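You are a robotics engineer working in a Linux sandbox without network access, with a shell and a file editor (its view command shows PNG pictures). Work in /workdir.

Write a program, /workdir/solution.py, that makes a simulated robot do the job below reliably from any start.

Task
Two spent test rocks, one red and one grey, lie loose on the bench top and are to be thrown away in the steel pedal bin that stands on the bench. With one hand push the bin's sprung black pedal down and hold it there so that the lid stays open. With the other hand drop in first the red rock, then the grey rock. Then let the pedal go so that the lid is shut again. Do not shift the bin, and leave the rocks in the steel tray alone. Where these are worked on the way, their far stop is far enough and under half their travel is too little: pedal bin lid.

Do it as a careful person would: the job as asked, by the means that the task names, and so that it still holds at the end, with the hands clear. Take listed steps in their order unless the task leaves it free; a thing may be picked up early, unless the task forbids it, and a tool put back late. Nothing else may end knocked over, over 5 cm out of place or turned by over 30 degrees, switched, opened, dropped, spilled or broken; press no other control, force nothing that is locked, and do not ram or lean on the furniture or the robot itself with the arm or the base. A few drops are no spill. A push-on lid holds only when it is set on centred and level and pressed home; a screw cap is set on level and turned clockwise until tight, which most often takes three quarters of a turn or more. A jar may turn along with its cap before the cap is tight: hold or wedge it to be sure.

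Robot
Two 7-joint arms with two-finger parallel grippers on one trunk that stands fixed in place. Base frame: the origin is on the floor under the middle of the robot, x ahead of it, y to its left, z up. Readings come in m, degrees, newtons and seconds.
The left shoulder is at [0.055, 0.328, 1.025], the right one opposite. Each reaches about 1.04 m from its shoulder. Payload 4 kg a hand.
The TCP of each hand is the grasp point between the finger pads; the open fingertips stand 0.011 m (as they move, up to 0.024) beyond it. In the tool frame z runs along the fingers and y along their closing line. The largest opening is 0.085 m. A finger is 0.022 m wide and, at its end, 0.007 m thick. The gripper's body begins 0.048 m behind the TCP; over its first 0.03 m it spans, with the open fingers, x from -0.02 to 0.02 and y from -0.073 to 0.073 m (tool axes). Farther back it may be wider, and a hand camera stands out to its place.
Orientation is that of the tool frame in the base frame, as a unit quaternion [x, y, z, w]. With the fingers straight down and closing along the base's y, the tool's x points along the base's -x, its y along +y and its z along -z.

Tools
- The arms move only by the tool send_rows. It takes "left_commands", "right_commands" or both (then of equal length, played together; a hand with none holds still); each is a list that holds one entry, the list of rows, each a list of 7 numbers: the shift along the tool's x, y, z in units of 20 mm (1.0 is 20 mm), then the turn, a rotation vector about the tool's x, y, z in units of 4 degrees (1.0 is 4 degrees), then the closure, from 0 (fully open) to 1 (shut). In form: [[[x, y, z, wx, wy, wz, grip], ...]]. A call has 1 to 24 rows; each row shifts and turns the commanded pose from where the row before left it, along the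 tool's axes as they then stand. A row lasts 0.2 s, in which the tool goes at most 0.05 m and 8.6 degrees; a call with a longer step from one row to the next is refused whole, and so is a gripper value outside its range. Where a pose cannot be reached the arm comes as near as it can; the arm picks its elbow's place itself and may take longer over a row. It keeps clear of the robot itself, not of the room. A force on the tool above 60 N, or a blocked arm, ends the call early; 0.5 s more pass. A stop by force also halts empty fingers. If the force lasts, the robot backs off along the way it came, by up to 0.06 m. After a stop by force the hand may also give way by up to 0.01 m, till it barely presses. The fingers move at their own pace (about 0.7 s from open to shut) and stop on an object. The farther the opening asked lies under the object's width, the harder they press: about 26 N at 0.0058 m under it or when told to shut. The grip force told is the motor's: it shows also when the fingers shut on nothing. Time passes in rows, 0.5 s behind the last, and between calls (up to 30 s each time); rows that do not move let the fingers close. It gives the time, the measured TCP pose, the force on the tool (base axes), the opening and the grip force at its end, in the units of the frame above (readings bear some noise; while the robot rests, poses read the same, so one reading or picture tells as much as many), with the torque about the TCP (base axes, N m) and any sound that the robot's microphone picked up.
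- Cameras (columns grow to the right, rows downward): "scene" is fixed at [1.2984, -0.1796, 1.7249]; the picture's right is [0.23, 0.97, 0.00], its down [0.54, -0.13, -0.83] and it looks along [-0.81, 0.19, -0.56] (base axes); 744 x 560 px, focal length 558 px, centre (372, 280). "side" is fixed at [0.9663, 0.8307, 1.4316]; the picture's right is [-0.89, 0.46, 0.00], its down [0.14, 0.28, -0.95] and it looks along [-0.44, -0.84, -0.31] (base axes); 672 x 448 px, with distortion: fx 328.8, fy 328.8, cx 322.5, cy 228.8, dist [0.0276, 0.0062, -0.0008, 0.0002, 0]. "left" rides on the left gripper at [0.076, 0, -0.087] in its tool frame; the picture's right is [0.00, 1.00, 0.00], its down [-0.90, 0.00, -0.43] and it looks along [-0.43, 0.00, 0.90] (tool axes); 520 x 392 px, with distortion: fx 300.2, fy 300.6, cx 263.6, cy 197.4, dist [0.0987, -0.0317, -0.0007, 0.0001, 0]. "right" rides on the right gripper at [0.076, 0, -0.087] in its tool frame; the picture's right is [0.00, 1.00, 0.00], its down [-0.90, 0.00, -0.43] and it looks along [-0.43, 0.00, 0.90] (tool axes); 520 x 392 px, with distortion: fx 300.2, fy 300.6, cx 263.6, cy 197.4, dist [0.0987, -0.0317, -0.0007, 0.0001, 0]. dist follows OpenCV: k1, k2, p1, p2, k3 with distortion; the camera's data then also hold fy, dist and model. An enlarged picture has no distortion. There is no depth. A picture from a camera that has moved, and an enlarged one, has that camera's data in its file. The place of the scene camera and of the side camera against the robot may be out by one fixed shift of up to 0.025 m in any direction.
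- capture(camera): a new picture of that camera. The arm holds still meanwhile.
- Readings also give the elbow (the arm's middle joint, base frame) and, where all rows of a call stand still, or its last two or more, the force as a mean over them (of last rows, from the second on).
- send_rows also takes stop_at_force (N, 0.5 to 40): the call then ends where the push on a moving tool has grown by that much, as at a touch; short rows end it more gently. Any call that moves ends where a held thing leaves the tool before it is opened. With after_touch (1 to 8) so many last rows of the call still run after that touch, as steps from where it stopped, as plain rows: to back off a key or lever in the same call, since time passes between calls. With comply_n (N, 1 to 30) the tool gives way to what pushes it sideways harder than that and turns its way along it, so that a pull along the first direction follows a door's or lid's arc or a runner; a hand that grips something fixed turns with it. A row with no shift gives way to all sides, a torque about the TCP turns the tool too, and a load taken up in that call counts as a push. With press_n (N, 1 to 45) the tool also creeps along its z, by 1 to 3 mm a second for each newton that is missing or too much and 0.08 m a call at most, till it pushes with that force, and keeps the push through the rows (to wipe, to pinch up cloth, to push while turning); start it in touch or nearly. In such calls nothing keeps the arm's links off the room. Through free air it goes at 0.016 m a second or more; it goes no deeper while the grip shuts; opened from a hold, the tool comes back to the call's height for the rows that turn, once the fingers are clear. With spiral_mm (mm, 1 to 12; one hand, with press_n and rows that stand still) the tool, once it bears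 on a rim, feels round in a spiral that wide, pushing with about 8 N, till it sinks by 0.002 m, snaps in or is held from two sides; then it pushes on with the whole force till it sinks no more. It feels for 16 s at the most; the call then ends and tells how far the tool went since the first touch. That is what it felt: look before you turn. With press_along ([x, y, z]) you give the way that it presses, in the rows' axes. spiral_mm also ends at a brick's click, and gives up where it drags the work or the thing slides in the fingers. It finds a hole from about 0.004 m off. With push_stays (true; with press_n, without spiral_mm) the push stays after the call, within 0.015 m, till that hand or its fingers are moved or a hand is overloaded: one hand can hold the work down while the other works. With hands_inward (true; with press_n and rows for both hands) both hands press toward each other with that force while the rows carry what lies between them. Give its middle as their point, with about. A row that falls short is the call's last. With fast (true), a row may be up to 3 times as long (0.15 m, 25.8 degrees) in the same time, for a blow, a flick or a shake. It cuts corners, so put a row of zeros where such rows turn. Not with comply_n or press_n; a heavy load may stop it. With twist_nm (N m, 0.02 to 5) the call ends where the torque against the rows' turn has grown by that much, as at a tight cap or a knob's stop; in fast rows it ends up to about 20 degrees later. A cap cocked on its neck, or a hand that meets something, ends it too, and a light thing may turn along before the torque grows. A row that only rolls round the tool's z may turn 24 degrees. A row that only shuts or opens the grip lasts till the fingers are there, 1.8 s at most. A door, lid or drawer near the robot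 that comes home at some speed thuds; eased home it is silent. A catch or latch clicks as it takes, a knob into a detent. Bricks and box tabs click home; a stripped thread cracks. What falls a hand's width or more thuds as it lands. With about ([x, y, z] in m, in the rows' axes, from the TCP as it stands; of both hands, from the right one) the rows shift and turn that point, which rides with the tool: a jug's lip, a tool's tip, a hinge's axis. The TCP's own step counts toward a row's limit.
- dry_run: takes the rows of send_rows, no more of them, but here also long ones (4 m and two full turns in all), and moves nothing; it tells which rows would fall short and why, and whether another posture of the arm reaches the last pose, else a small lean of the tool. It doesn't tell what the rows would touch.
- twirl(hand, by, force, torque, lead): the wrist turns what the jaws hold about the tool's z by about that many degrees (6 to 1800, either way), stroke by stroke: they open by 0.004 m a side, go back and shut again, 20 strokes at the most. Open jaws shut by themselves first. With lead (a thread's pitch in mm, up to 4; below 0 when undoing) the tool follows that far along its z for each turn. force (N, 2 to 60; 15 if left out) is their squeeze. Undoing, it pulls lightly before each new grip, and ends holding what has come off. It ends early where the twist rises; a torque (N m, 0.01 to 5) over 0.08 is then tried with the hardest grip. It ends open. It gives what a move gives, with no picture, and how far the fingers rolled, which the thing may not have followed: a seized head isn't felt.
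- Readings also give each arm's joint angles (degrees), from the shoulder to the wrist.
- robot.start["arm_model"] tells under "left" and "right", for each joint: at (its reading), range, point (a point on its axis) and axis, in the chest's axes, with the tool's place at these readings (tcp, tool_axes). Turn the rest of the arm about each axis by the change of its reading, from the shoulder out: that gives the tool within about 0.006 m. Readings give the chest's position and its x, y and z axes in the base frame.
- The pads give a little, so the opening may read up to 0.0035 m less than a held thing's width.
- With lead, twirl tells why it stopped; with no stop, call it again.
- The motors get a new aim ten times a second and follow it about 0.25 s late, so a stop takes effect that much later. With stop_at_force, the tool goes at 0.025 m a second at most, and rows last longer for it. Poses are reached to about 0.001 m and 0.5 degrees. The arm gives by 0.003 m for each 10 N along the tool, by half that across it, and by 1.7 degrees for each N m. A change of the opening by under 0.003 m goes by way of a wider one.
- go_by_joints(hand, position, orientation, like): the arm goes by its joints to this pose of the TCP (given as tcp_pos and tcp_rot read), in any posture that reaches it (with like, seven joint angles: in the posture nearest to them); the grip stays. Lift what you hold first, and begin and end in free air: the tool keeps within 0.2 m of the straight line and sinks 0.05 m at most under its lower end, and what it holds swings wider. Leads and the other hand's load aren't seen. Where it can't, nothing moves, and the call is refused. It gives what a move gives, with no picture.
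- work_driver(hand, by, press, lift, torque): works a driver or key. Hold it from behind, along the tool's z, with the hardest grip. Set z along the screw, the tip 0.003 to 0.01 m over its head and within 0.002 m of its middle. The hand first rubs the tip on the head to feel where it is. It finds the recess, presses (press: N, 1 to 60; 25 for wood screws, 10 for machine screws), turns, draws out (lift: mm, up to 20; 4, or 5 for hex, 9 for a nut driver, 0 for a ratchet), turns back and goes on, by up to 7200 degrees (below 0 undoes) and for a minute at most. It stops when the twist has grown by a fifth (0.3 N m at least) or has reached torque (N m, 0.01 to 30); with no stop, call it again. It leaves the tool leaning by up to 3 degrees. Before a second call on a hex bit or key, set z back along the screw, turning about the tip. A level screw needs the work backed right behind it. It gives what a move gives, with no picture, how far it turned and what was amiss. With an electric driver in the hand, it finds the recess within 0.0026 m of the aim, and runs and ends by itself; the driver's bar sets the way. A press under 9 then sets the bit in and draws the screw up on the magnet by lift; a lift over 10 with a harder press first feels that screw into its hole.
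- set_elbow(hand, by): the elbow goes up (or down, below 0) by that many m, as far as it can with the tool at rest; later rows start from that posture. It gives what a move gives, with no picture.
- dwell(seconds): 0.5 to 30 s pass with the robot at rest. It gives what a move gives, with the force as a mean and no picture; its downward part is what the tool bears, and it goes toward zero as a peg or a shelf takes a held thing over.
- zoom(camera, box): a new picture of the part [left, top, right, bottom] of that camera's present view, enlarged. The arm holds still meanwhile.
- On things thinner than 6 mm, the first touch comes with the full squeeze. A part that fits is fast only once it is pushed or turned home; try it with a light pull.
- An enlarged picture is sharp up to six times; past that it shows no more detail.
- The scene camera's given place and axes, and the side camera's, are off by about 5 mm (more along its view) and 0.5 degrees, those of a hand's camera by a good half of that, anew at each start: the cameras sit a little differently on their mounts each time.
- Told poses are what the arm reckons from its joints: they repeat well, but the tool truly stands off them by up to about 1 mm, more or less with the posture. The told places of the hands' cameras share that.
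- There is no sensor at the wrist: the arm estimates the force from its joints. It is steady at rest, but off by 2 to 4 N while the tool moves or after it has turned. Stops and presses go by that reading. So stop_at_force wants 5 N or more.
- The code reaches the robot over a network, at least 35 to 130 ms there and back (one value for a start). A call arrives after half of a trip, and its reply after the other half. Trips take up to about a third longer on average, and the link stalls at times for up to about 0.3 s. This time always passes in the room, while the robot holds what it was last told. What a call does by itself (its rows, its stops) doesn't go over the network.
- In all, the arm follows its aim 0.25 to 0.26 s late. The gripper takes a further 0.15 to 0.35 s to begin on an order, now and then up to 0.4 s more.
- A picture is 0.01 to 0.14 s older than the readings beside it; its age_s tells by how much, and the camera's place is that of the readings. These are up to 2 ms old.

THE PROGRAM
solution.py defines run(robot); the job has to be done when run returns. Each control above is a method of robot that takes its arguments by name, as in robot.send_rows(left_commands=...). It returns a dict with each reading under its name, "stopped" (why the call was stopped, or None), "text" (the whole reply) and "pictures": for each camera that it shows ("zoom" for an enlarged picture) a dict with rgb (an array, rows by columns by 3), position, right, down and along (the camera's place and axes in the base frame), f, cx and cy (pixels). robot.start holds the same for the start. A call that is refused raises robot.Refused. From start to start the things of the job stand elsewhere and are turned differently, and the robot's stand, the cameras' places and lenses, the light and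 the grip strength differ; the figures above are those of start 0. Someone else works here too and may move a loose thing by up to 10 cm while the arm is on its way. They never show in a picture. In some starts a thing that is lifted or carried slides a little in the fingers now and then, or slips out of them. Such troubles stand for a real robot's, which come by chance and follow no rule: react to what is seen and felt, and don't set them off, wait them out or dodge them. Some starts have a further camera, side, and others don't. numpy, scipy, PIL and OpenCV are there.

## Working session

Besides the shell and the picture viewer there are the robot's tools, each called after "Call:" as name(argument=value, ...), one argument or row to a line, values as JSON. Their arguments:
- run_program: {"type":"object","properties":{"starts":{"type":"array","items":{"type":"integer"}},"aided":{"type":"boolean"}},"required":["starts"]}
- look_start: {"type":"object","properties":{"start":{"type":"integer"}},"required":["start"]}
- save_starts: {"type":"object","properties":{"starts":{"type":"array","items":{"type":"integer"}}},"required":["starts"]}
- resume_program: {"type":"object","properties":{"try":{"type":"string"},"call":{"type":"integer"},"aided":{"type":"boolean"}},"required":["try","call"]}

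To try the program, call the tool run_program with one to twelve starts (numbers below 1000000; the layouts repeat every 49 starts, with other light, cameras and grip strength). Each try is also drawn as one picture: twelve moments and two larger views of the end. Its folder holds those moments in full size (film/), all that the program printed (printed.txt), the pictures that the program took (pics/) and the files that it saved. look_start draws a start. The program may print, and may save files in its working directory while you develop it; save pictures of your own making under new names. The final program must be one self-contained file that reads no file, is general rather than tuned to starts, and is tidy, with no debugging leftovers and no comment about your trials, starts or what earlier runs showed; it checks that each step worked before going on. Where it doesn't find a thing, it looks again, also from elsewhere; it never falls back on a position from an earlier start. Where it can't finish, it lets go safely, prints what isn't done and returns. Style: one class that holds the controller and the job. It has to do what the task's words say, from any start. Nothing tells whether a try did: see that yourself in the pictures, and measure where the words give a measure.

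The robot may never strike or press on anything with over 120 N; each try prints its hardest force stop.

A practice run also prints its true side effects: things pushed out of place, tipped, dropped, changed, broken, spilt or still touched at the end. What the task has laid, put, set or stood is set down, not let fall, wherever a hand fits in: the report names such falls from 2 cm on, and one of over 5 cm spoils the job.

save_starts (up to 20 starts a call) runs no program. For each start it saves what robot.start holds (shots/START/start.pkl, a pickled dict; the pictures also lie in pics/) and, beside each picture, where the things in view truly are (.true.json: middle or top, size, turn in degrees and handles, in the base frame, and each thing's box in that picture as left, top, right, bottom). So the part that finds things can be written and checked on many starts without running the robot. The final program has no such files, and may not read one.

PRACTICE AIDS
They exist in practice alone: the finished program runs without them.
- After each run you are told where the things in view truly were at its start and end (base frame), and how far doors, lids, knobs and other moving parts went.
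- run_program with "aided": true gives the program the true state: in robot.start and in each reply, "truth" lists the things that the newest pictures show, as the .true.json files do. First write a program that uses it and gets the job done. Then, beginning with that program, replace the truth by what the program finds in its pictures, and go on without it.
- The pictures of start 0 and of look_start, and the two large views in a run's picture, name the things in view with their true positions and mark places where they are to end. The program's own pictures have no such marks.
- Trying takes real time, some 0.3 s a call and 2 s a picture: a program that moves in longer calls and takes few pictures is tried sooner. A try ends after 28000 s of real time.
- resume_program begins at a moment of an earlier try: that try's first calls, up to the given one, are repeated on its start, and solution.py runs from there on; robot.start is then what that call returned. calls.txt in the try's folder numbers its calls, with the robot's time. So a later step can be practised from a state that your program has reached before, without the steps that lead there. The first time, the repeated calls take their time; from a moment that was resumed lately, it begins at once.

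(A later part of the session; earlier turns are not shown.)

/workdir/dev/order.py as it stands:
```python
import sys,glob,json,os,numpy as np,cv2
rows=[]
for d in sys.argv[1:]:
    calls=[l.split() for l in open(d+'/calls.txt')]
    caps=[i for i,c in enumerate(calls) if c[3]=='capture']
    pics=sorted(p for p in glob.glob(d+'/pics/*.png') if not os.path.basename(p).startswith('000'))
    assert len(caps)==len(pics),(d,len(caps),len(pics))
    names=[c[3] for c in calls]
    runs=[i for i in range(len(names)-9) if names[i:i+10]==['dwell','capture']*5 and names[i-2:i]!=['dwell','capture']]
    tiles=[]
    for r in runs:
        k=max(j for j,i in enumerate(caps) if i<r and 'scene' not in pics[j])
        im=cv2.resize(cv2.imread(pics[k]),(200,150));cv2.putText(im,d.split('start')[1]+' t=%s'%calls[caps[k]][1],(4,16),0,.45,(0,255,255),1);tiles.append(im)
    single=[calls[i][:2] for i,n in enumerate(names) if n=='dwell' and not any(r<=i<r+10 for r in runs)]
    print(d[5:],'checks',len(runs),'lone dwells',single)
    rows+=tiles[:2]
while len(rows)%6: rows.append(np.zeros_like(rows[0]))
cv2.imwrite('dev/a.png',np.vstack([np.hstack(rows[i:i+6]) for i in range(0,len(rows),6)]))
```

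View /workdir/dev/b.png

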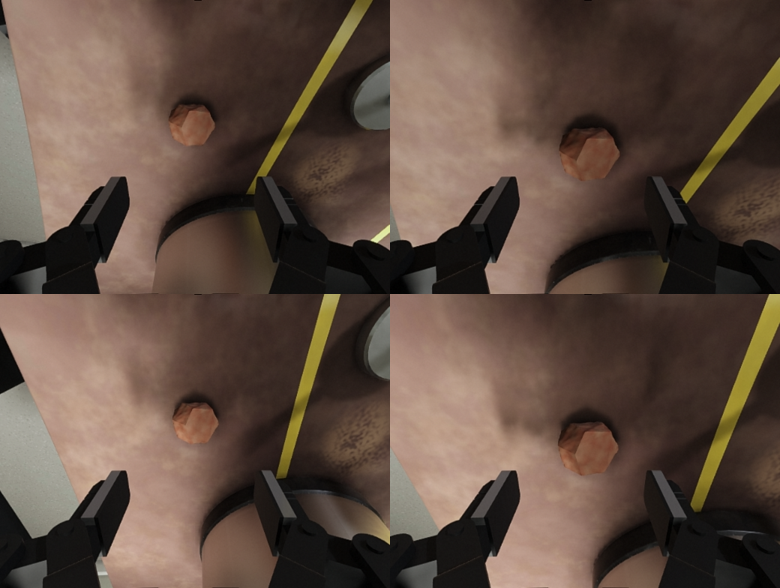

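Call:
run_program(
  starts=[694992,189341,411141,809285,903724,784980,89898,757139,152889,236764],
)

```text
start 694992: the program ran to its end; ended at 265 s after 137 calls; force stops 0; side effects: none; picture: runs/061_start694992/film.png
truly, at the start (base frame, m): pedal bin lid middle [0.686, -0.274, 1.138], turned to -0.0 degrees (shut 0.0, open 94.0); test rock middle [0.656, 0.079, 0.789], turned -91.0 degrees; pedal bin middle [0.685, -0.274, 0.947], turned 82.0 degrees; test rock middle [0.5, 0.311, 0.789], turned -161.0 degrees; soil tamper middle [0.582, 0.13, 0.842], turned -90.0 degrees
truly, at the end (base frame, m): pedal bin lid middle [0.687, -0.274, 1.138], turned to -0.0 degrees (shut 0.0, open 94.0); test rock middle [0.619, -0.265, 0.807], turned -18.0 degrees; pedal bin middle [0.686, -0.274, 0.947], turned 82.0 degrees; test rock middle [0.672, -0.189, 0.812], turned 105.0 degrees
truly, parts that move: pedal bin lid turns from 0 (shut) to 94 (open) degrees: -0 at the start, -0 to 68.2 on the way, -0 at the end; pedal turns from 0 (shut) to 6 (open) degrees: -0 at the start, -0 to 6.5 on the way, -0 at the end; bench scale tare button slides from 0 (shut) to 2 (open) mm: -0 at the start, -0 to -0 on the way, -0 at the end
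Done: both rocks are in the bin and its lid is shut.

start 189341: the program ran to its end; ended at 262 s after 138 calls; force stops 0; side effects: none; picture: runs/061_start189341/film.png
truly, at the start (base frame, m): pedal bin lid middle [0.731, -0.041, 1.138], turned to -0.0 degrees (shut 0.0, open 94.0); test rock middle [0.563, 0.178, 0.789], turned 158.0 degrees; pedal bin middle [0.731, -0.042, 0.947], turned -166.0 degrees; test rock middle [0.587, 0.452, 0.789], turned -57.0 degrees
truly, at the end (base frame, m): pedal bin lid middle [0.731, -0.041, 1.138], turned to -0.0 degrees (shut 0.0, open 94.0); test rock middle [0.658, 0.012, 0.807], turned 59.0 degrees; pedal bin middle [0.731, -0.042, 0.947], turned -166.0 degrees; test rock middle [0.736, -0.132, 0.812], turned -40.0 degrees
truly, parts that move: pedal bin lid turns from 0 (shut) to 94 (open) degrees: -0 at the start, -0 to 68.2 on the way, -0 at the end; pedal turns from 0 (shut) to 6 (open) degrees: -0 at the start, -0 to 6.5 on the way, -0 at the end
Done: both rocks are in the bin and its lid is shut.

start 411141: the program ran to its end; ended at 249 s after 133 calls; force stops 0; side effects: none; picture: runs/061_start411141/film.png
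truly, at the start (base frame, m): pedal bin lid middle [0.687, -0.079, 1.138], turned to -0.0 degrees (shut 0.0, open 94.0); test rock middle [0.594, 0.195, 0.789], turned 78.0 degrees; pedal bin middle [0.688, -0.078, 0.947], turned -60.0 degrees; test rock middle [0.564, 0.407, 0.789], turned -38.0 degrees; pedal middle [0.558, -0.153, 0.814], turned to -0.0 degrees (shut 0.0, open 6.0)
truly, at the end (base frame, m): pedal bin lid middle [0.688, -0.078, 1.138], turned to -0.0 degrees (shut 0.0, open 94.0); test rock middle [0.619, -0.016, 0.807], turned 63.0 degrees; pedal bin middle [0.689, -0.078, 0.947], turned -60.0 degrees; test rock middle [0.679, -0.113, 0.82], turned -101.0 degrees
truly, parts that move: pedal bin lid turns from 0 (shut) to 94 (open) degrees: -0 at the start, -0 to 68.2 on the way, -0 at the end; pedal turns from 0 (shut) to 6 (open) degrees: -0 at the start, -0 to 6.5 on the way, -0 at the end; bench scale tare button slides from 0 (shut) to 2 (open) mm: -0 at the start, -0 to -0 on the way, -0 at the end
Done: both rocks are in the bin and its lid is shut.

start 809285: the program ran to its end; ended at 206 s after 119 calls; force stops 0; side effects: none; picture: runs/061_start809285/film.png
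truly, at the start (base frame, m): pedal bin lid middle [0.623, -0.213, 1.138], turned to -0.0 degrees (shut 0.0, open 94.0); test rock middle [0.424, 0.084, 0.789], turned 139.0 degrees; pedal bin middle [0.624, -0.212, 0.947], turned -43.0 degrees; test rock middle [0.497, 0.236, 0.789], turned 153.0 degrees; pedal middle [0.521, -0.321, 0.814], turned to -0.0 degrees (shut 0.0, open 6.0)
truly, at the end (base frame, m): pedal bin lid middle [0.624, -0.213, 1.138], turned to -0.0 degrees (shut 0.0, open 94.0); test rock middle [0.677, -0.289, 0.813], turned 16.0 degrees; pedal bin middle [0.624, -0.212, 0.947], turned -43.0 degrees; test rock middle [0.627, -0.122, 0.815], turned -167.0 degrees
truly, parts that move: pedal bin lid turns from 0 (shut) to 94 (open) degrees: -0 at the start, -0 to 68.2 on the way, -0 at the end; pedal turns from 0 (shut) to 6 (open) degrees: -0 at the start, -0 to 6.5 on the way, -0 at the end
Done: both rocks are in the bin and its lid is shut.

start 903724: the program ran to its end; ended at 252 s after 138 calls; force stops 0; side effects: none; picture: runs/061_start903724/film.png
truly, at the start (base frame, m): pedal bin lid middle [0.737, -0.175, 1.138], turned to -0.0 degrees (shut 0.0, open 94.0); test rock middle [0.503, 0.1, 0.789], turned 103.0 degrees; pedal bin middle [0.738, -0.176, 0.947], turned -148.0 degrees; test rock middle [0.541, 0.368, 0.789], turned 167.0 degrees
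truly, at the end (base frame, m): pedal bin lid middle [0.738, -0.175, 1.138], turned to -0.0 degrees (shut 0.0, open 94.0); test rock middle [0.818, -0.126, 0.819], turned 99.0 degrees; pedal bin middle [0.738, -0.176, 0.947], turned -148.0 degrees; test rock middle [0.647, -0.215, 0.815], turned 134.0 degrees
truly, parts that move: pedal bin lid turns from 0 (shut) to 94 (open) degrees: -0 at the start, -0 to 68.2 on the way, -0 at the end; pedal turns from 0 (shut) to 6 (open) degrees: -0 at the start, -0 to 6.5 on the way, -0 at the end
Done: both rocks are in the bin and its lid is shut.

start 784980: the program ran to its end; ended at 223 s after 131 calls; force stops 0; side effects: none; picture: runs/061_start784980/film.png
truly, at the start (base frame, m): pedal bin lid middle [0.707, -0.168, 1.138], turned to -0.0 degrees (shut 0.0, open 94.0); test rock middle [0.442, 0.249, 0.789], turned 36.0 degrees; pedal bin middle [0.708, -0.168, 0.947], turned -78.0 degrees; test rock middle [0.618, 0.338, 0.789], turned 29.0 degrees; pedal middle [0.561, -0.199, 0.814], turned to -0.0 degrees (shut 0.0, open 6.0)
truly, at the end (base frame, m): pedal bin lid middle [0.707, -0.168, 1.138], turned to -0.0 degrees (shut 0.0, open 94.0); test rock middle [0.658, -0.14, 0.813], turned 149.0 degrees; pedal bin middle [0.708, -0.168, 0.947], turned -78.0 degrees; test rock middle [0.715, -0.231, 0.814], turned -71.0 degrees
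truly, parts that move: pedal bin lid turns from 0 (shut) to 94 (open) degrees: -0 at the start, -0 to 68.2 on the way, -0 at the end; pedal turns from 0 (shut) to 6 (open) degrees: -0 at the start, -0 to 6.5 on the way, -0 at the end; bench scale tare button slides from 0 (shut) to 2 (open) mm: -0 at the start, -0 to -0 on the way, -0 at the end
Done: both rocks are in the bin and its lid is shut.

start 89898: the program ran to its end; ended at 244 s after 136 calls; force stops 0; side effects: none; picture: runs/061_start89898/film.png
truly, at the start (base frame, m): pedal bin lid middle [0.62, -0.321, 1.138], turned to -0.0 degrees (shut 0.0, open 94.0); test rock middle [0.38, -0.023, 0.789], turned 80.0 degrees; pedal bin middle [0.62, -0.32, 0.947], turned 0.0 degrees; test rock middle [0.51, 0.07, 0.789], turned 115.0 degrees; pedal middle [0.62, -0.47, 0.814], turned to -0.0 degrees (shut 0.0, open 6.0)
truly, at the end (base frame, m): pedal bin lid middle [0.62, -0.321, 1.138], turned to -0.0 degrees (shut 0.0, open 94.0); test rock middle [0.614, -0.304, 0.813], turned 158.0 degrees; pedal bin middle [0.62, -0.32, 0.947], turned 0.0 degrees; test rock middle [0.574, -0.37, 0.812], turned -169.0 degrees
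truly, parts that move: pedal bin lid turns from 0 (shut) to 94 (open) degrees: -0 at the start, -0 to 68.2 on the way, -0 at the end; pedal turns from 0 (shut) to 6 (open) degrees: -0 at the start, -0 to 6.5 on the way, -0 at the end; bench scale tare button slides from 0 (shut) to 2 (open) mm: -0 at the start, -0 to -0 on the way, -0 at the end
Done: both rocks are in the bin and its lid is shut.

start 757139: the program ran to its end; ended at 241 s after 138 calls; force stops 0; side effects: none; picture: runs/061_start757139/film.png
truly, at the start (base frame, m): pedal bin lid middle [0.672, -0.098, 1.138], turned to -0.0 degrees (shut 0.0, open 94.0); test rock middle [0.637, 0.279, 0.789], turned 20.0 degrees; pedal bin middle [0.673, -0.097, 0.947], turned -53.0 degrees; test rock middle [0.607, 0.553, 0.789], turned -154.0 degrees; pedal middle [0.552, -0.186, 0.814], turned to -0.0 degrees (shut 0.0, open 6.0)
truly, at the end (base frame, m): pedal bin lid middle [0.673, -0.097, 1.138], turned to -0.0 degrees (shut 0.0, open 94.0); test rock middle [0.616, -0.039, 0.813], turned 52.0 degrees; pedal bin middle [0.673, -0.097, 0.947], turned -53.0 degrees; test rock middle [0.685, -0.102, 0.813], turned 162.0 degrees
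truly, parts that move: pedal bin lid turns from 0 (shut) to 94 (open) degrees: -0 at the start, -0 to 68.2 on the way, -0 at the end; pedal turns from 0 (shut) to 6 (open) degrees: -0 at the start, -0 to 6.5 on the way, -0 at the end; bench scale tare button slides from 0 (shut) to 2 (open) mm: -0 at the start, -0 to -0 on the way, -0 at the end
Done: both rocks are in the bin and its lid is shut.

start 152889: the program ran to its end; ended at 226 s after 131 calls; force stops 0; side effects: none; picture: runs/061_start152889/film.png
truly, at the start (base frame, m): pedal bin lid middle [0.672, -0.192, 1.138], turned to -0.0 degrees (shut 0.0, open 94.0); test rock middle [0.622, 0.032, 0.789], turned 4.0 degrees; pedal bin middle [0.673, -0.192, 0.947], turned -96.0 degrees; test rock middle [0.579, 0.384, 0.789], turned 60.0 degrees; pedal middle [0.524, -0.175, 0.814], turned to -0.0 degrees (shut 0.0, open 6.0)
truly, at the end (base frame, m): pedal bin lid middle [0.672, -0.192, 1.138], turned to -0.0 degrees (shut 0.0, open 94.0); test rock middle [0.703, -0.112, 0.807], turned 32.0 degrees; pedal bin middle [0.673, -0.192, 0.947], turned -96.0 degrees; test rock middle [0.748, -0.243, 0.812], turned -44.0 degrees
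truly, parts that move: pedal bin lid turns from 0 (shut) to 94 (open) degrees: -0 at the start, -0 to 68.3 on the way, -0 at the end; pedal turns from 0 (shut) to 6 (open) degrees: -0 at the start, -0 to 6.5 on the way, -0 at the end
Done: both rocks are in the bin and its lid is shut.

start 236764: the program ran to its end; ended at 255 s after 137 calls; force stops 0; side effects: none; picture: runs/061_start236764/film.png
truly, at the start (base frame, m): pedal bin lid middle [0.721, -0.2, 1.138], turned to -0.0 degrees (shut 0.0, open 94.0); test rock middle [0.532, 0.142, 0.789], turned -15.0 degrees; pedal bin middle [0.721, -0.199, 0.947], turned 20.0 degrees; test rock middle [0.696, 0.37, 0.789], turned -127.0 degrees
truly, at the end (base frame, m): pedal bin lid middle [0.722, -0.2, 1.138], turned to -0.0 degrees (shut 0.0, open 94.0); test rock middle [0.767, -0.282, 0.814], turned 157.0 degrees; pedal bin middle [0.721, -0.199, 0.947], turned 20.0 degrees; test rock middle [0.708, -0.258, 0.813], turned -135.0 degrees
truly, parts that move: pedal bin lid turns from 0 (shut) to 94 (open) degrees: -0 at the start, -0 to 68.2 on the way, -0 at the end; pedal turns from 0 (shut) to 6 (open) degrees: -0 at the start, -0 to 6.5 on the way, -0 at the end; bench scale tare button slides from 0 (shut) to 2 (open) mm: -0 at the start, -0 to -0 on the way, -0 at the end
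Done: both rocks are in the bin and its lid is shut.
```

```bash
cd /workdir && python3 dev/order.py runs/061_start* && sed -n 775,800p solution.py
```

```text
061_start152889 checks 2 lone dwells []
061_start189341 checks 2 lone dwells []
061_start236764 checks 2 lone dwells []
061_start411141 checks 2 lone dwells []
061_start694992 checks 2 lone dwells []
061_start757139 checks 2 lone dwells []
061_start784980 checks 2 lone dwells []
061_start809285 checks 2 lone dwells []
061_start89898 checks 2 lone dwells []
061_start903724 checks 2 lone dwells []
        if self.inland is None:
            return np.zeros(points.shape[:-1])
        cells = np.moveaxis((points - MAP_ORIGIN)[..., :2] / CELL, -1, 0)
        return ndimage.map_coordinates(self.inland, cells, order=1, mode="nearest")

    # ---------------------------------------------------------------- moving

    def command(self, control, **arguments):
        """Call one of the robot's controls, keep its readings and notice a rock that has gone."""
        reply = getattr(self.robot, control)(**arguments)
        self.state = {**self.state, **reply}
        if self.carrier and reply["stopped"]:
            self.state = {**self.state, **self.robot.dwell(seconds=1.0)}
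        if self.carrier and self.state[self.carrier + "_gripper_width"] < 0.02:
            self.opening[self.carrier], self.carrier = 0.0, None
        elif self.carrier:
            self.heard_fall = False
        if not self.carrier and "thud" in reply["text"] + self.state["text"]:
            self.heard_fall = True
        return reply

    def closure(self, hand):
        """The gripper's command that keeps its opening, or its hold on a rock."""
        return 1.0 if self.carrier == hand else float(np.clip(1 - self.opening[hand] / WIDE_OPEN, 0, 1))

    def shift(self, hand, step, speed, **options):
```

View /workdir/dev/a.png

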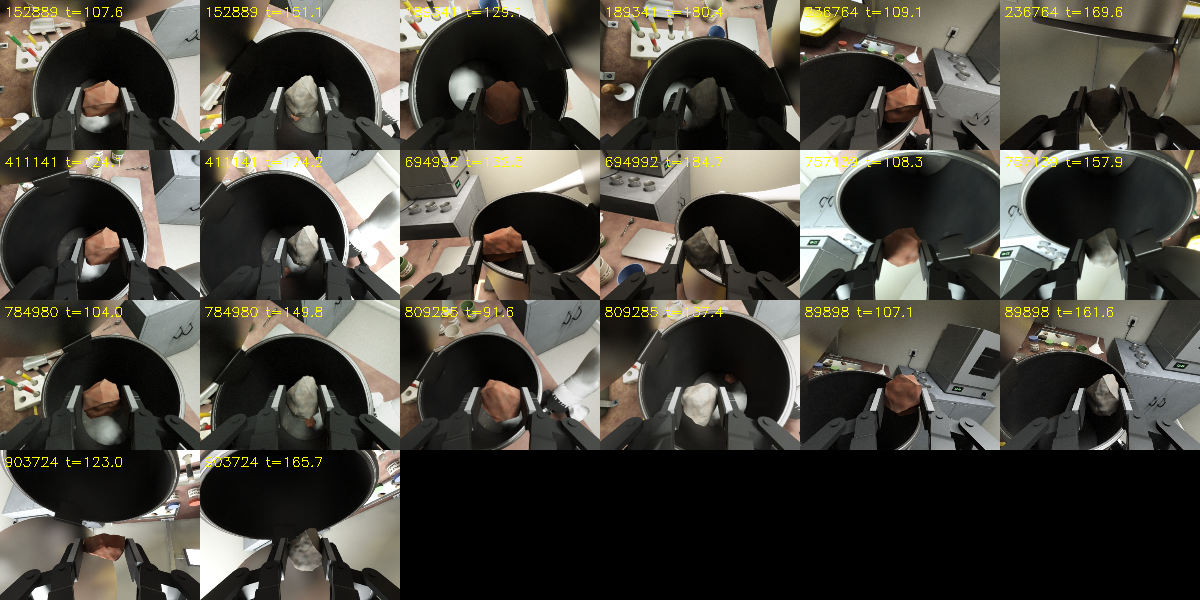

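Call:
run_program(
  starts=[478916,852929,147471,27605,779597,566780,667150,924201,1196,99927],
)

```text
start 478916: the program ran to its end; ended at 248 s after 134 calls; force stops 0; side effects: none; picture: runs/062_start478916/film.png
truly, at the start (base frame, m): pedal bin lid middle [0.775, -0.01, 1.138], turned to -0.0 degrees (shut 0.0, open 94.0); test rock middle [0.573, 0.135, 0.789], turned 174.0 degrees; pedal bin middle [0.775, -0.009, 0.947], turned -2.0 degrees; test rock middle [0.583, 0.218, 0.789], turned 39.0 degrees
truly, at the end (base frame, m): pedal bin lid middle [0.775, -0.01, 1.138], turned to -0.0 degrees (shut 0.0, open 94.0); test rock middle [0.714, 0.051, 0.807], turned -69.0 degrees; pedal bin middle [0.775, -0.009, 0.947], turned -2.0 degrees; test rock middle [0.839, 0.038, 0.812], turned -34.0 degrees
truly, parts that move: pedal bin lid turns from 0 (shut) to 94 (open) degrees: -0 at the start, -0 to 68.2 on the way, -0 at the end; pedal turns from 0 (shut) to 6 (open) degrees: -0 at the start, -0 to 6.5 on the way, -0 at the end; bench scale tare button slides from 0 (shut) to 2 (open) mm: -0 at the start, -0 to -0 on the way, -0 at the end
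Done: both rocks are in the bin and its lid is shut.

start 852929: the program ran to its end; ended at 313 s after 141 calls; force stops 0; side effects: none; picture: runs/062_start852929/film.png
truly, at the start (base frame, m): pedal bin lid middle [0.746, -0.149, 1.138], turned to -0.0 degrees (shut 0.0, open 94.0); test rock middle [0.634, 0.034, 0.789], turned 172.0 degrees; pedal bin middle [0.745, -0.149, 0.947], turned 96.0 degrees; test rock middle [0.533, 0.138, 0.789], turned -138.0 degrees
truly, at the end (base frame, m): pedal bin lid middle [0.746, -0.149, 1.138], turned to -0.0 degrees (shut 0.0, open 94.0); test rock middle [0.634, 0.034, 0.789], turned 172.0 degrees; pedal bin middle [0.745, -0.149, 0.947], turned 96.0 degrees; test rock middle [0.533, 0.138, 0.789], turned -138.0 degrees
truly, parts that move: pedal bin lid turns from 0 (shut) to 94 (open) degrees: -0 at the start, -0 to -0 on the way, -0 at the end; pedal turns from 0 (shut) to 6 (open) degrees: -0 at the start, -0 to -0 on the way, -0 at the end
Setback: the pedal, the rocks and the bin's mouth can't all be reached.
Setback: the pedal, the rocks and the bin's mouth can't all be reached.
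Setback: the pedal, the rocks and the bin's mouth can't all be reached.
Setback: the pedal, the rocks and the bin's mouth can't all be reached.
Not done: not in the bin: the red rock, the grey rock

start 147471: the program ran to its end; ended at 273 s after 145 calls; force stops 0; side effects: none; picture: runs/062_start147471/film.png
truly, at the start (base frame, m): pedal bin lid middle [0.683, -0.15, 1.138], turned to -0.0 degrees (shut 0.0, open 94.0); test rock middle [0.464, 0.202, 0.789], turned 164.0 degrees; pedal bin middle [0.682, -0.151, 0.947], turned 120.0 degrees; test rock middle [0.516, 0.35, 0.789], turned 105.0 degrees
truly, at the end (base frame, m): pedal bin lid middle [0.683, -0.15, 1.138], turned to -0.0 degrees (shut 0.0, open 94.0); test rock middle [0.616, -0.1, 0.813], turned -108.0 degrees; pedal bin middle [0.682, -0.151, 0.947], turned 120.0 degrees; test rock middle [0.673, -0.059, 0.812], turned -169.0 degrees
truly, parts that move: pedal bin lid turns from 0 (shut) to 94 (open) degrees: -0 at the start, -0 to 68.2 on the way, -0 at the end; pedal turns from 0 (shut) to 6 (open) degrees: -0 at the start, -0 to 6.5 on the way, -0 at the end
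Done: both rocks are in the bin and its lid is shut.

start 27605: the program ran to its end; ended at 244 s after 136 calls; force stops 0; side effects: none; picture: runs/062_start27605/film.png
truly, at the start (base frame, m): pedal bin lid middle [0.608, -0.151, 1.138], turned to -0.0 degrees (shut 0.0, open 94.0); test rock middle [0.589, 0.058, 0.789], turned -14.0 degrees; pedal bin middle [0.608, -0.15, 0.947], turned 0.0 degrees; test rock middle [0.437, 0.324, 0.789], turned 87.0 degrees; pedal middle [0.608, -0.3, 0.814], turned to -0.0 degrees (shut 0.0, open 6.0)
truly, at the end (base frame, m): pedal bin lid middle [0.608, -0.151, 1.138], turned to -0.0 degrees (shut 0.0, open 94.0); test rock middle [0.668, -0.139, 0.813], turned 174.0 degrees; pedal bin middle [0.608, -0.15, 0.947], turned 0.0 degrees; test rock middle [0.602, -0.21, 0.812], turned 53.0 degrees
truly, parts that move: pedal bin lid turns from 0 (shut) to 94 (open) degrees: -0 at the start, -0 to 68.2 on the way, -0 at the end; pedal turns from 0 (shut) to 6 (open) degrees: -0 at the start, -0 to 6.5 on the way, -0 at the end; bench scale tare button slides from 0 (shut) to 2 (open) mm: -0 at the start, -0 to -0 on the way, -0 at the end
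Done: both rocks are in the bin and its lid is shut.

start 779597: the program ran to its end; ended at 237 s after 136 calls; force stops 0; side effects: none; picture: runs/062_start779597/film.png
truly, at the start (base frame, m): pedal bin lid middle [0.713, -0.007, 1.138], turned to -0.0 degrees (shut 0.0, open 94.0); test rock middle [0.524, 0.206, 0.789], turned 107.0 degrees; pedal bin middle [0.714, -0.007, 0.947], turned -94.0 degrees; test rock middle [0.622, 0.403, 0.789], turned 126.0 degrees
truly, at the end (base frame, m): pedal bin lid middle [0.714, -0.007, 1.138], turned to -0.0 degrees (shut 0.0, open 94.0); test rock middle [0.753, -0.091, 0.813], turned -158.0 degrees; pedal bin middle [0.715, -0.007, 0.947], turned -94.0 degrees; test rock middle [0.754, -0.046, 0.812], turned 178.0 degrees
truly, parts that move: pedal bin lid turns from 0 (shut) to 94 (open) degrees: -0 at the start, -0 to 68.2 on the way, -0 at the end; pedal turns from 0 (shut) to 6 (open) degrees: -0 at the start, -0 to 6.5 on the way, -0 at the end
Done: both rocks are in the bin and its lid is shut.

start 566780: the program ran to its end; ended at 230 s after 127 calls; force stops 0; side effects: none; picture: runs/062_start566780/film.png
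truly, at the start (base frame, m): pedal bin lid middle [0.731, -0.136, 1.138], turned to -0.0 degrees (shut 0.0, open 94.0); test rock middle [0.539, 0.113, 0.789], turned -1.0 degrees; pedal bin middle [0.732, -0.136, 0.947], turned -105.0 degrees; test rock middle [0.586, 0.334, 0.789], turned 114.0 degrees; soil tamper middle [0.632, 0.23, 0.842], turned -90.0 degrees; pedal middle [0.587, -0.098, 0.814], turned to -0.0 degrees (shut 0.0, open 6.0)
truly, at the end (base frame, m): pedal bin lid middle [0.731, -0.136, 1.138], turned to -0.0 degrees (shut 0.0, open 94.0); test rock middle [0.734, -0.231, 0.814], turned 124.0 degrees; pedal bin middle [0.732, -0.136, 0.947], turned -105.0 degrees; test rock middle [0.666, -0.133, 0.812], turned 157.0 degrees
truly, parts that move: pedal bin lid turns from 0 (shut) to 94 (open) degrees: -0 at the start, -0 to 68.2 on the way, -0 at the end; pedal turns from 0 (shut) to 6 (open) degrees: -0 at the start, -0 to 6.5 on the way, -0 at the end
Done: both rocks are in the bin and its lid is shut.

start 667150: the program ran to its end; ended at 246 s after 132 calls; force stops 0; side effects: none; picture: runs/062_start667150/film.png
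truly, at the start (base frame, m): pedal bin lid middle [0.67, -0.25, 1.138], turned to -0.0 degrees (shut 0.0, open 94.0); test rock middle [0.624, -0.022, 0.789], turned 101.0 degrees; pedal bin middle [0.67, -0.249, 0.947], turned 0.0 degrees; test rock middle [0.606, 0.216, 0.789], turned 15.0 degrees; pedal middle [0.67, -0.399, 0.814], turned to -0.0 degrees (shut 0.0, open 6.0)
truly, at the end (base frame, m): pedal bin lid middle [0.67, -0.25, 1.138], turned to -0.0 degrees (shut 0.0, open 94.0); test rock middle [0.703, -0.293, 0.807], turned -82.0 degrees; pedal bin middle [0.67, -0.249, 0.947], turned 0.0 degrees; test rock middle [0.592, -0.305, 0.815], turned 117.0 degrees
truly, parts that move: pedal bin lid turns from 0 (shut) to 94 (open) degrees: -0 at the start, -0 to 68.2 on the way, -0 at the end; pedal turns from 0 (shut) to 6 (open) degrees: -0 at the start, -0 to 6.5 on the way, -0 at the end; bench scale tare button slides from 0 (shut) to 2 (open) mm: -0 at the start, -0 to -0 on the way, -0 at the end
Done: both rocks are in the bin and its lid is shut.

start 924201: the program ran to its end; ended at 279 s after 148 calls; force stops 0; side effects: none; picture: runs/062_start924201/film.png
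truly, at the start (base frame, m): pedal bin lid middle [0.681, -0.082, 1.138], turned to -0.0 degrees (shut 0.0, open 94.0); test rock middle [0.472, -0.04, 0.789], turned 127.0 degrees; pedal bin middle [0.681, -0.083, 0.947], turned -174.0 degrees; test rock middle [0.537, 0.204, 0.789], turned 69.0 degrees
truly, at the end (base frame, m): pedal bin lid middle [0.681, -0.082, 1.138], turned to -0.0 degrees (shut 0.0, open 94.0); test rock middle [0.656, -0.054, 0.807], turned -153.0 degrees; pedal bin middle [0.681, -0.083, 0.947], turned -175.0 degrees; test rock middle [0.718, -0.161, 0.813], turned 21.0 degrees
truly, parts that move: pedal bin lid turns from 0 (shut) to 94 (open) degrees: -0 at the start, -0 to 68.2 on the way, -0 at the end; pedal turns from 0 (shut) to 6 (open) degrees: -0 at the start, -0 to 6.5 on the way, -0 at the end; bench scale tare button slides from 0 (shut) to 2 (open) mm: -0 at the start, -0 to -0 on the way, -0 at the end
Done: both rocks are in the bin and its lid is shut.

start 1196: the program ran to its end; ended at 252 s after 143 calls; force stops 0; side effects: none; picture: runs/062_start1196/film.png
truly, at the start (base frame, m): pedal bin lid middle [0.625, -0.215, 1.138], turned to -0.0 degrees (shut 0.0, open 94.0); test rock middle [0.431, 0.024, 0.789], turned 141.0 degrees; pedal bin middle [0.626, -0.216, 0.947], turned -136.0 degrees; test rock middle [0.394, 0.124, 0.789], turned 140.0 degrees; pedal middle [0.523, -0.107, 0.814], turned to -0.0 degrees (shut 0.0, open 6.0)
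truly, at the end (base frame, m): pedal bin lid middle [0.626, -0.215, 1.138], turned to -0.0 degrees (shut 0.0, open 94.0); test rock middle [0.662, -0.294, 0.817], turned -128.0 degrees; pedal bin middle [0.626, -0.216, 0.947], turned -137.0 degrees; test rock middle [0.608, -0.302, 0.814], turned -118.0 degrees
truly, parts that move: pedal bin lid turns from 0 (shut) to 94 (open) degrees: -0 at the start, -0 to 68.2 on the way, -0 at the end; pedal turns from 0 (shut) to 6 (open) degrees: -0 at the start, -0 to 6.5 on the way, -0 at the end; bench scale tare button slides from 0 (shut) to 2 (open) mm: -0 at the start, -0 to -0 on the way, -0 at the end
Done: both rocks are in the bin and its lid is shut.

start 99927: the program ran to its end; ended at 249 s after 139 calls; force stops 0; side effects: none; picture: runs/062_start99927/film.png
truly, at the start (base frame, m): pedal bin lid middle [0.738, -0.151, 1.138], turned to -0.0 degrees (shut 0.0, open 94.0); test rock middle [0.661, 0.015, 0.789], turned 100.0 degrees; pedal bin middle [0.738, -0.15, 0.947], turned 0.0 degrees; test rock middle [0.611, 0.199, 0.789], turned 132.0 degrees
truly, at the end (base frame, m): pedal bin lid middle [0.738, -0.151, 1.138], turned to -0.0 degrees (shut 0.0, open 94.0); test rock middle [0.675, -0.212, 0.807], turned -41.0 degrees; pedal bin middle [0.738, -0.15, 0.947], turned 0.0 degrees; test rock middle [0.674, -0.18, 0.818], turned -134.0 degrees
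truly, parts that move: pedal bin lid turns from 0 (shut) to 94 (open) degrees: -0 at the start, -0 to 68.2 on the way, -0 at the end; pedal turns from 0 (shut) to 6 (open) degrees: -0 at the start, -0 to 6.5 on the way, -0 at the end; bench scale tare button slides from 0 (shut) to 2 (open) mm: -0 at the start, -0 to -0 on the way, -0 at the end
Done: both rocks are in the bin and its lid is shut.
```

```bash
cd /workdir && python3 dev/order.py runs/062_start*; md5sum solution.py runs/058_start926300/solution.py runs/062_start99927/solution.py; grep -n "open(\|imread\|imwrite\|np.load\|pickle\|truth\|TODO\|debug" solution.py; grep -c "^class " solution.py; grep -n "print(" solution.py; cat runs/0{58,59,60,61,62}_start*/printed.txt | sort | uniq -c
```

```text
062_start1196 checks 2 lone dwells []
062_start147471 checks 2 lone dwells []
062_start27605 checks 2 lone dwells []
062_start478916 checks 2 lone dwells []
062_start566780 checks 2 lone dwells []
062_start667150 checks 2 lone dwells []
062_start779597 checks 2 lone dwells []
062_start852929 checks 0 lone dwells []
062_start924201 checks 2 lone dwells []
062_start99927 checks 2 lone dwells []
4ab34f967374ae13399026dbaa6d7c7a  solution.py
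4ab34f967374ae13399026dbaa6d7c7a  runs/058_start926300/solution.py
4ab34f967374ae13399026dbaa6d7c7a  runs/062_start99927/solution.py
1050:    def lid_is_open(self, *cameras):
1338:            if self.lid_is_open(hand, "scene") is False:
1408:        lid_open = self.lid_is_open("scene", *HANDS)
1411:            lid_open = self.lid_is_open(*HANDS)
1
1358:        print(f"The {name} rock left the hand at the bin's mouth and is nowhere on the bench.")
1402:            print("Not done: not in the bin:", ", ".join(f"the {name} rock" for name in self.to_do))
1406:            print("Not done: both rocks are in the bin, but it no longer stands where it did.")
1413:        print({False: "Done: both rocks are in the bin and its lid is shut.",
1430:                print(f"Setback: {reason}.")
     48 Done: both rocks are in the bin and its lid is shut.
      1 Not done: not in the bin: the red rock, the grey rock
      4 Setback: the pedal, the rocks and the bin's mouth can't all be reached.
```

View /workdir/dev/a.png

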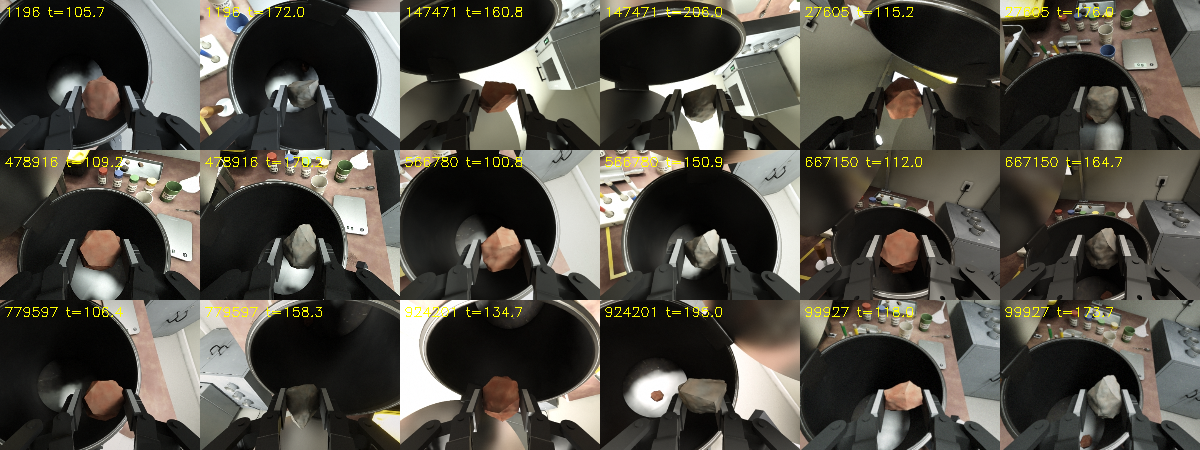

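View /workdir/runs/062_start99927/film.png

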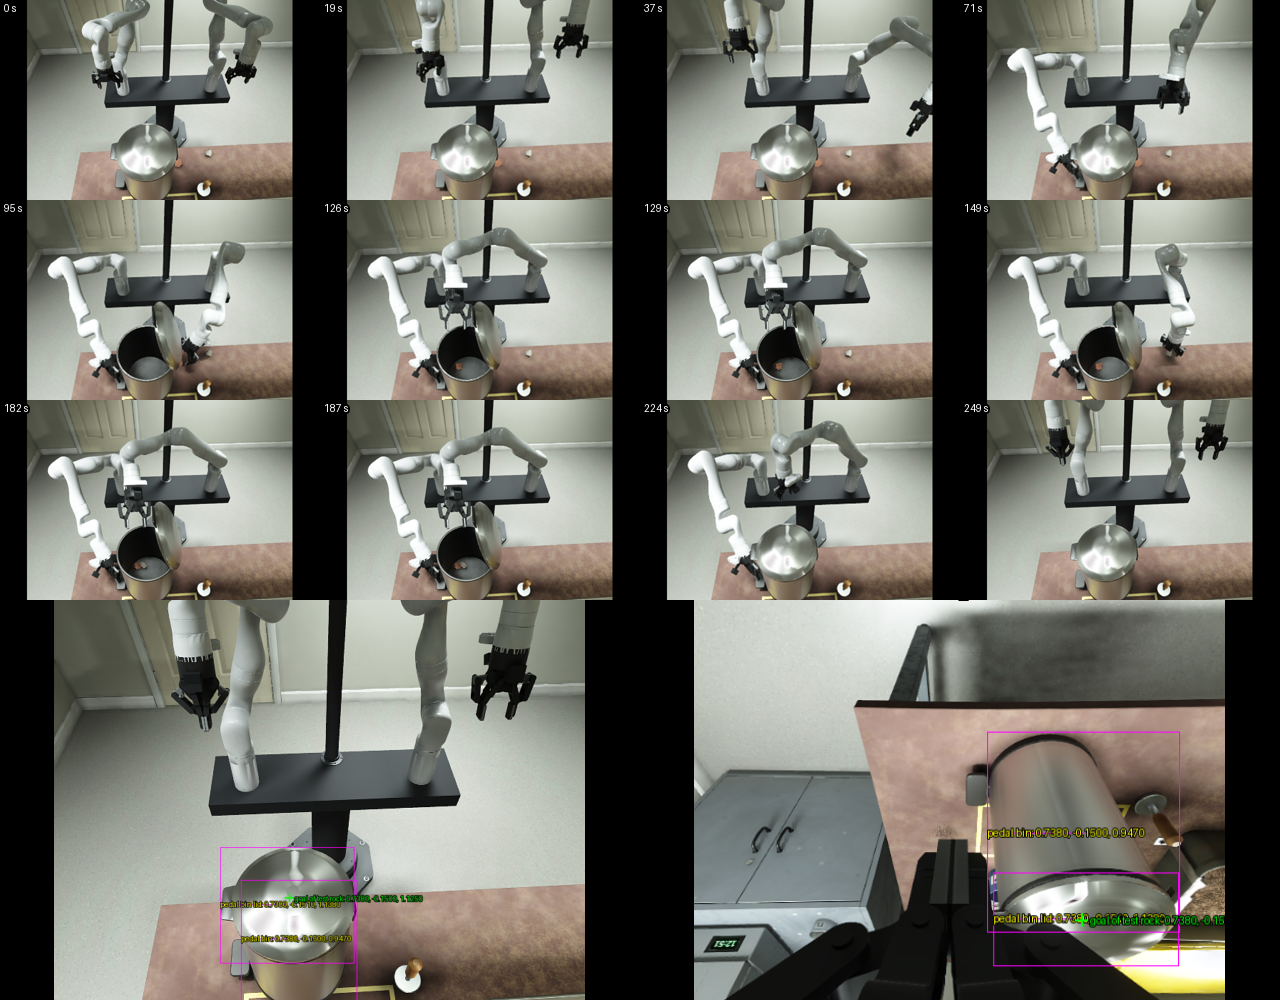

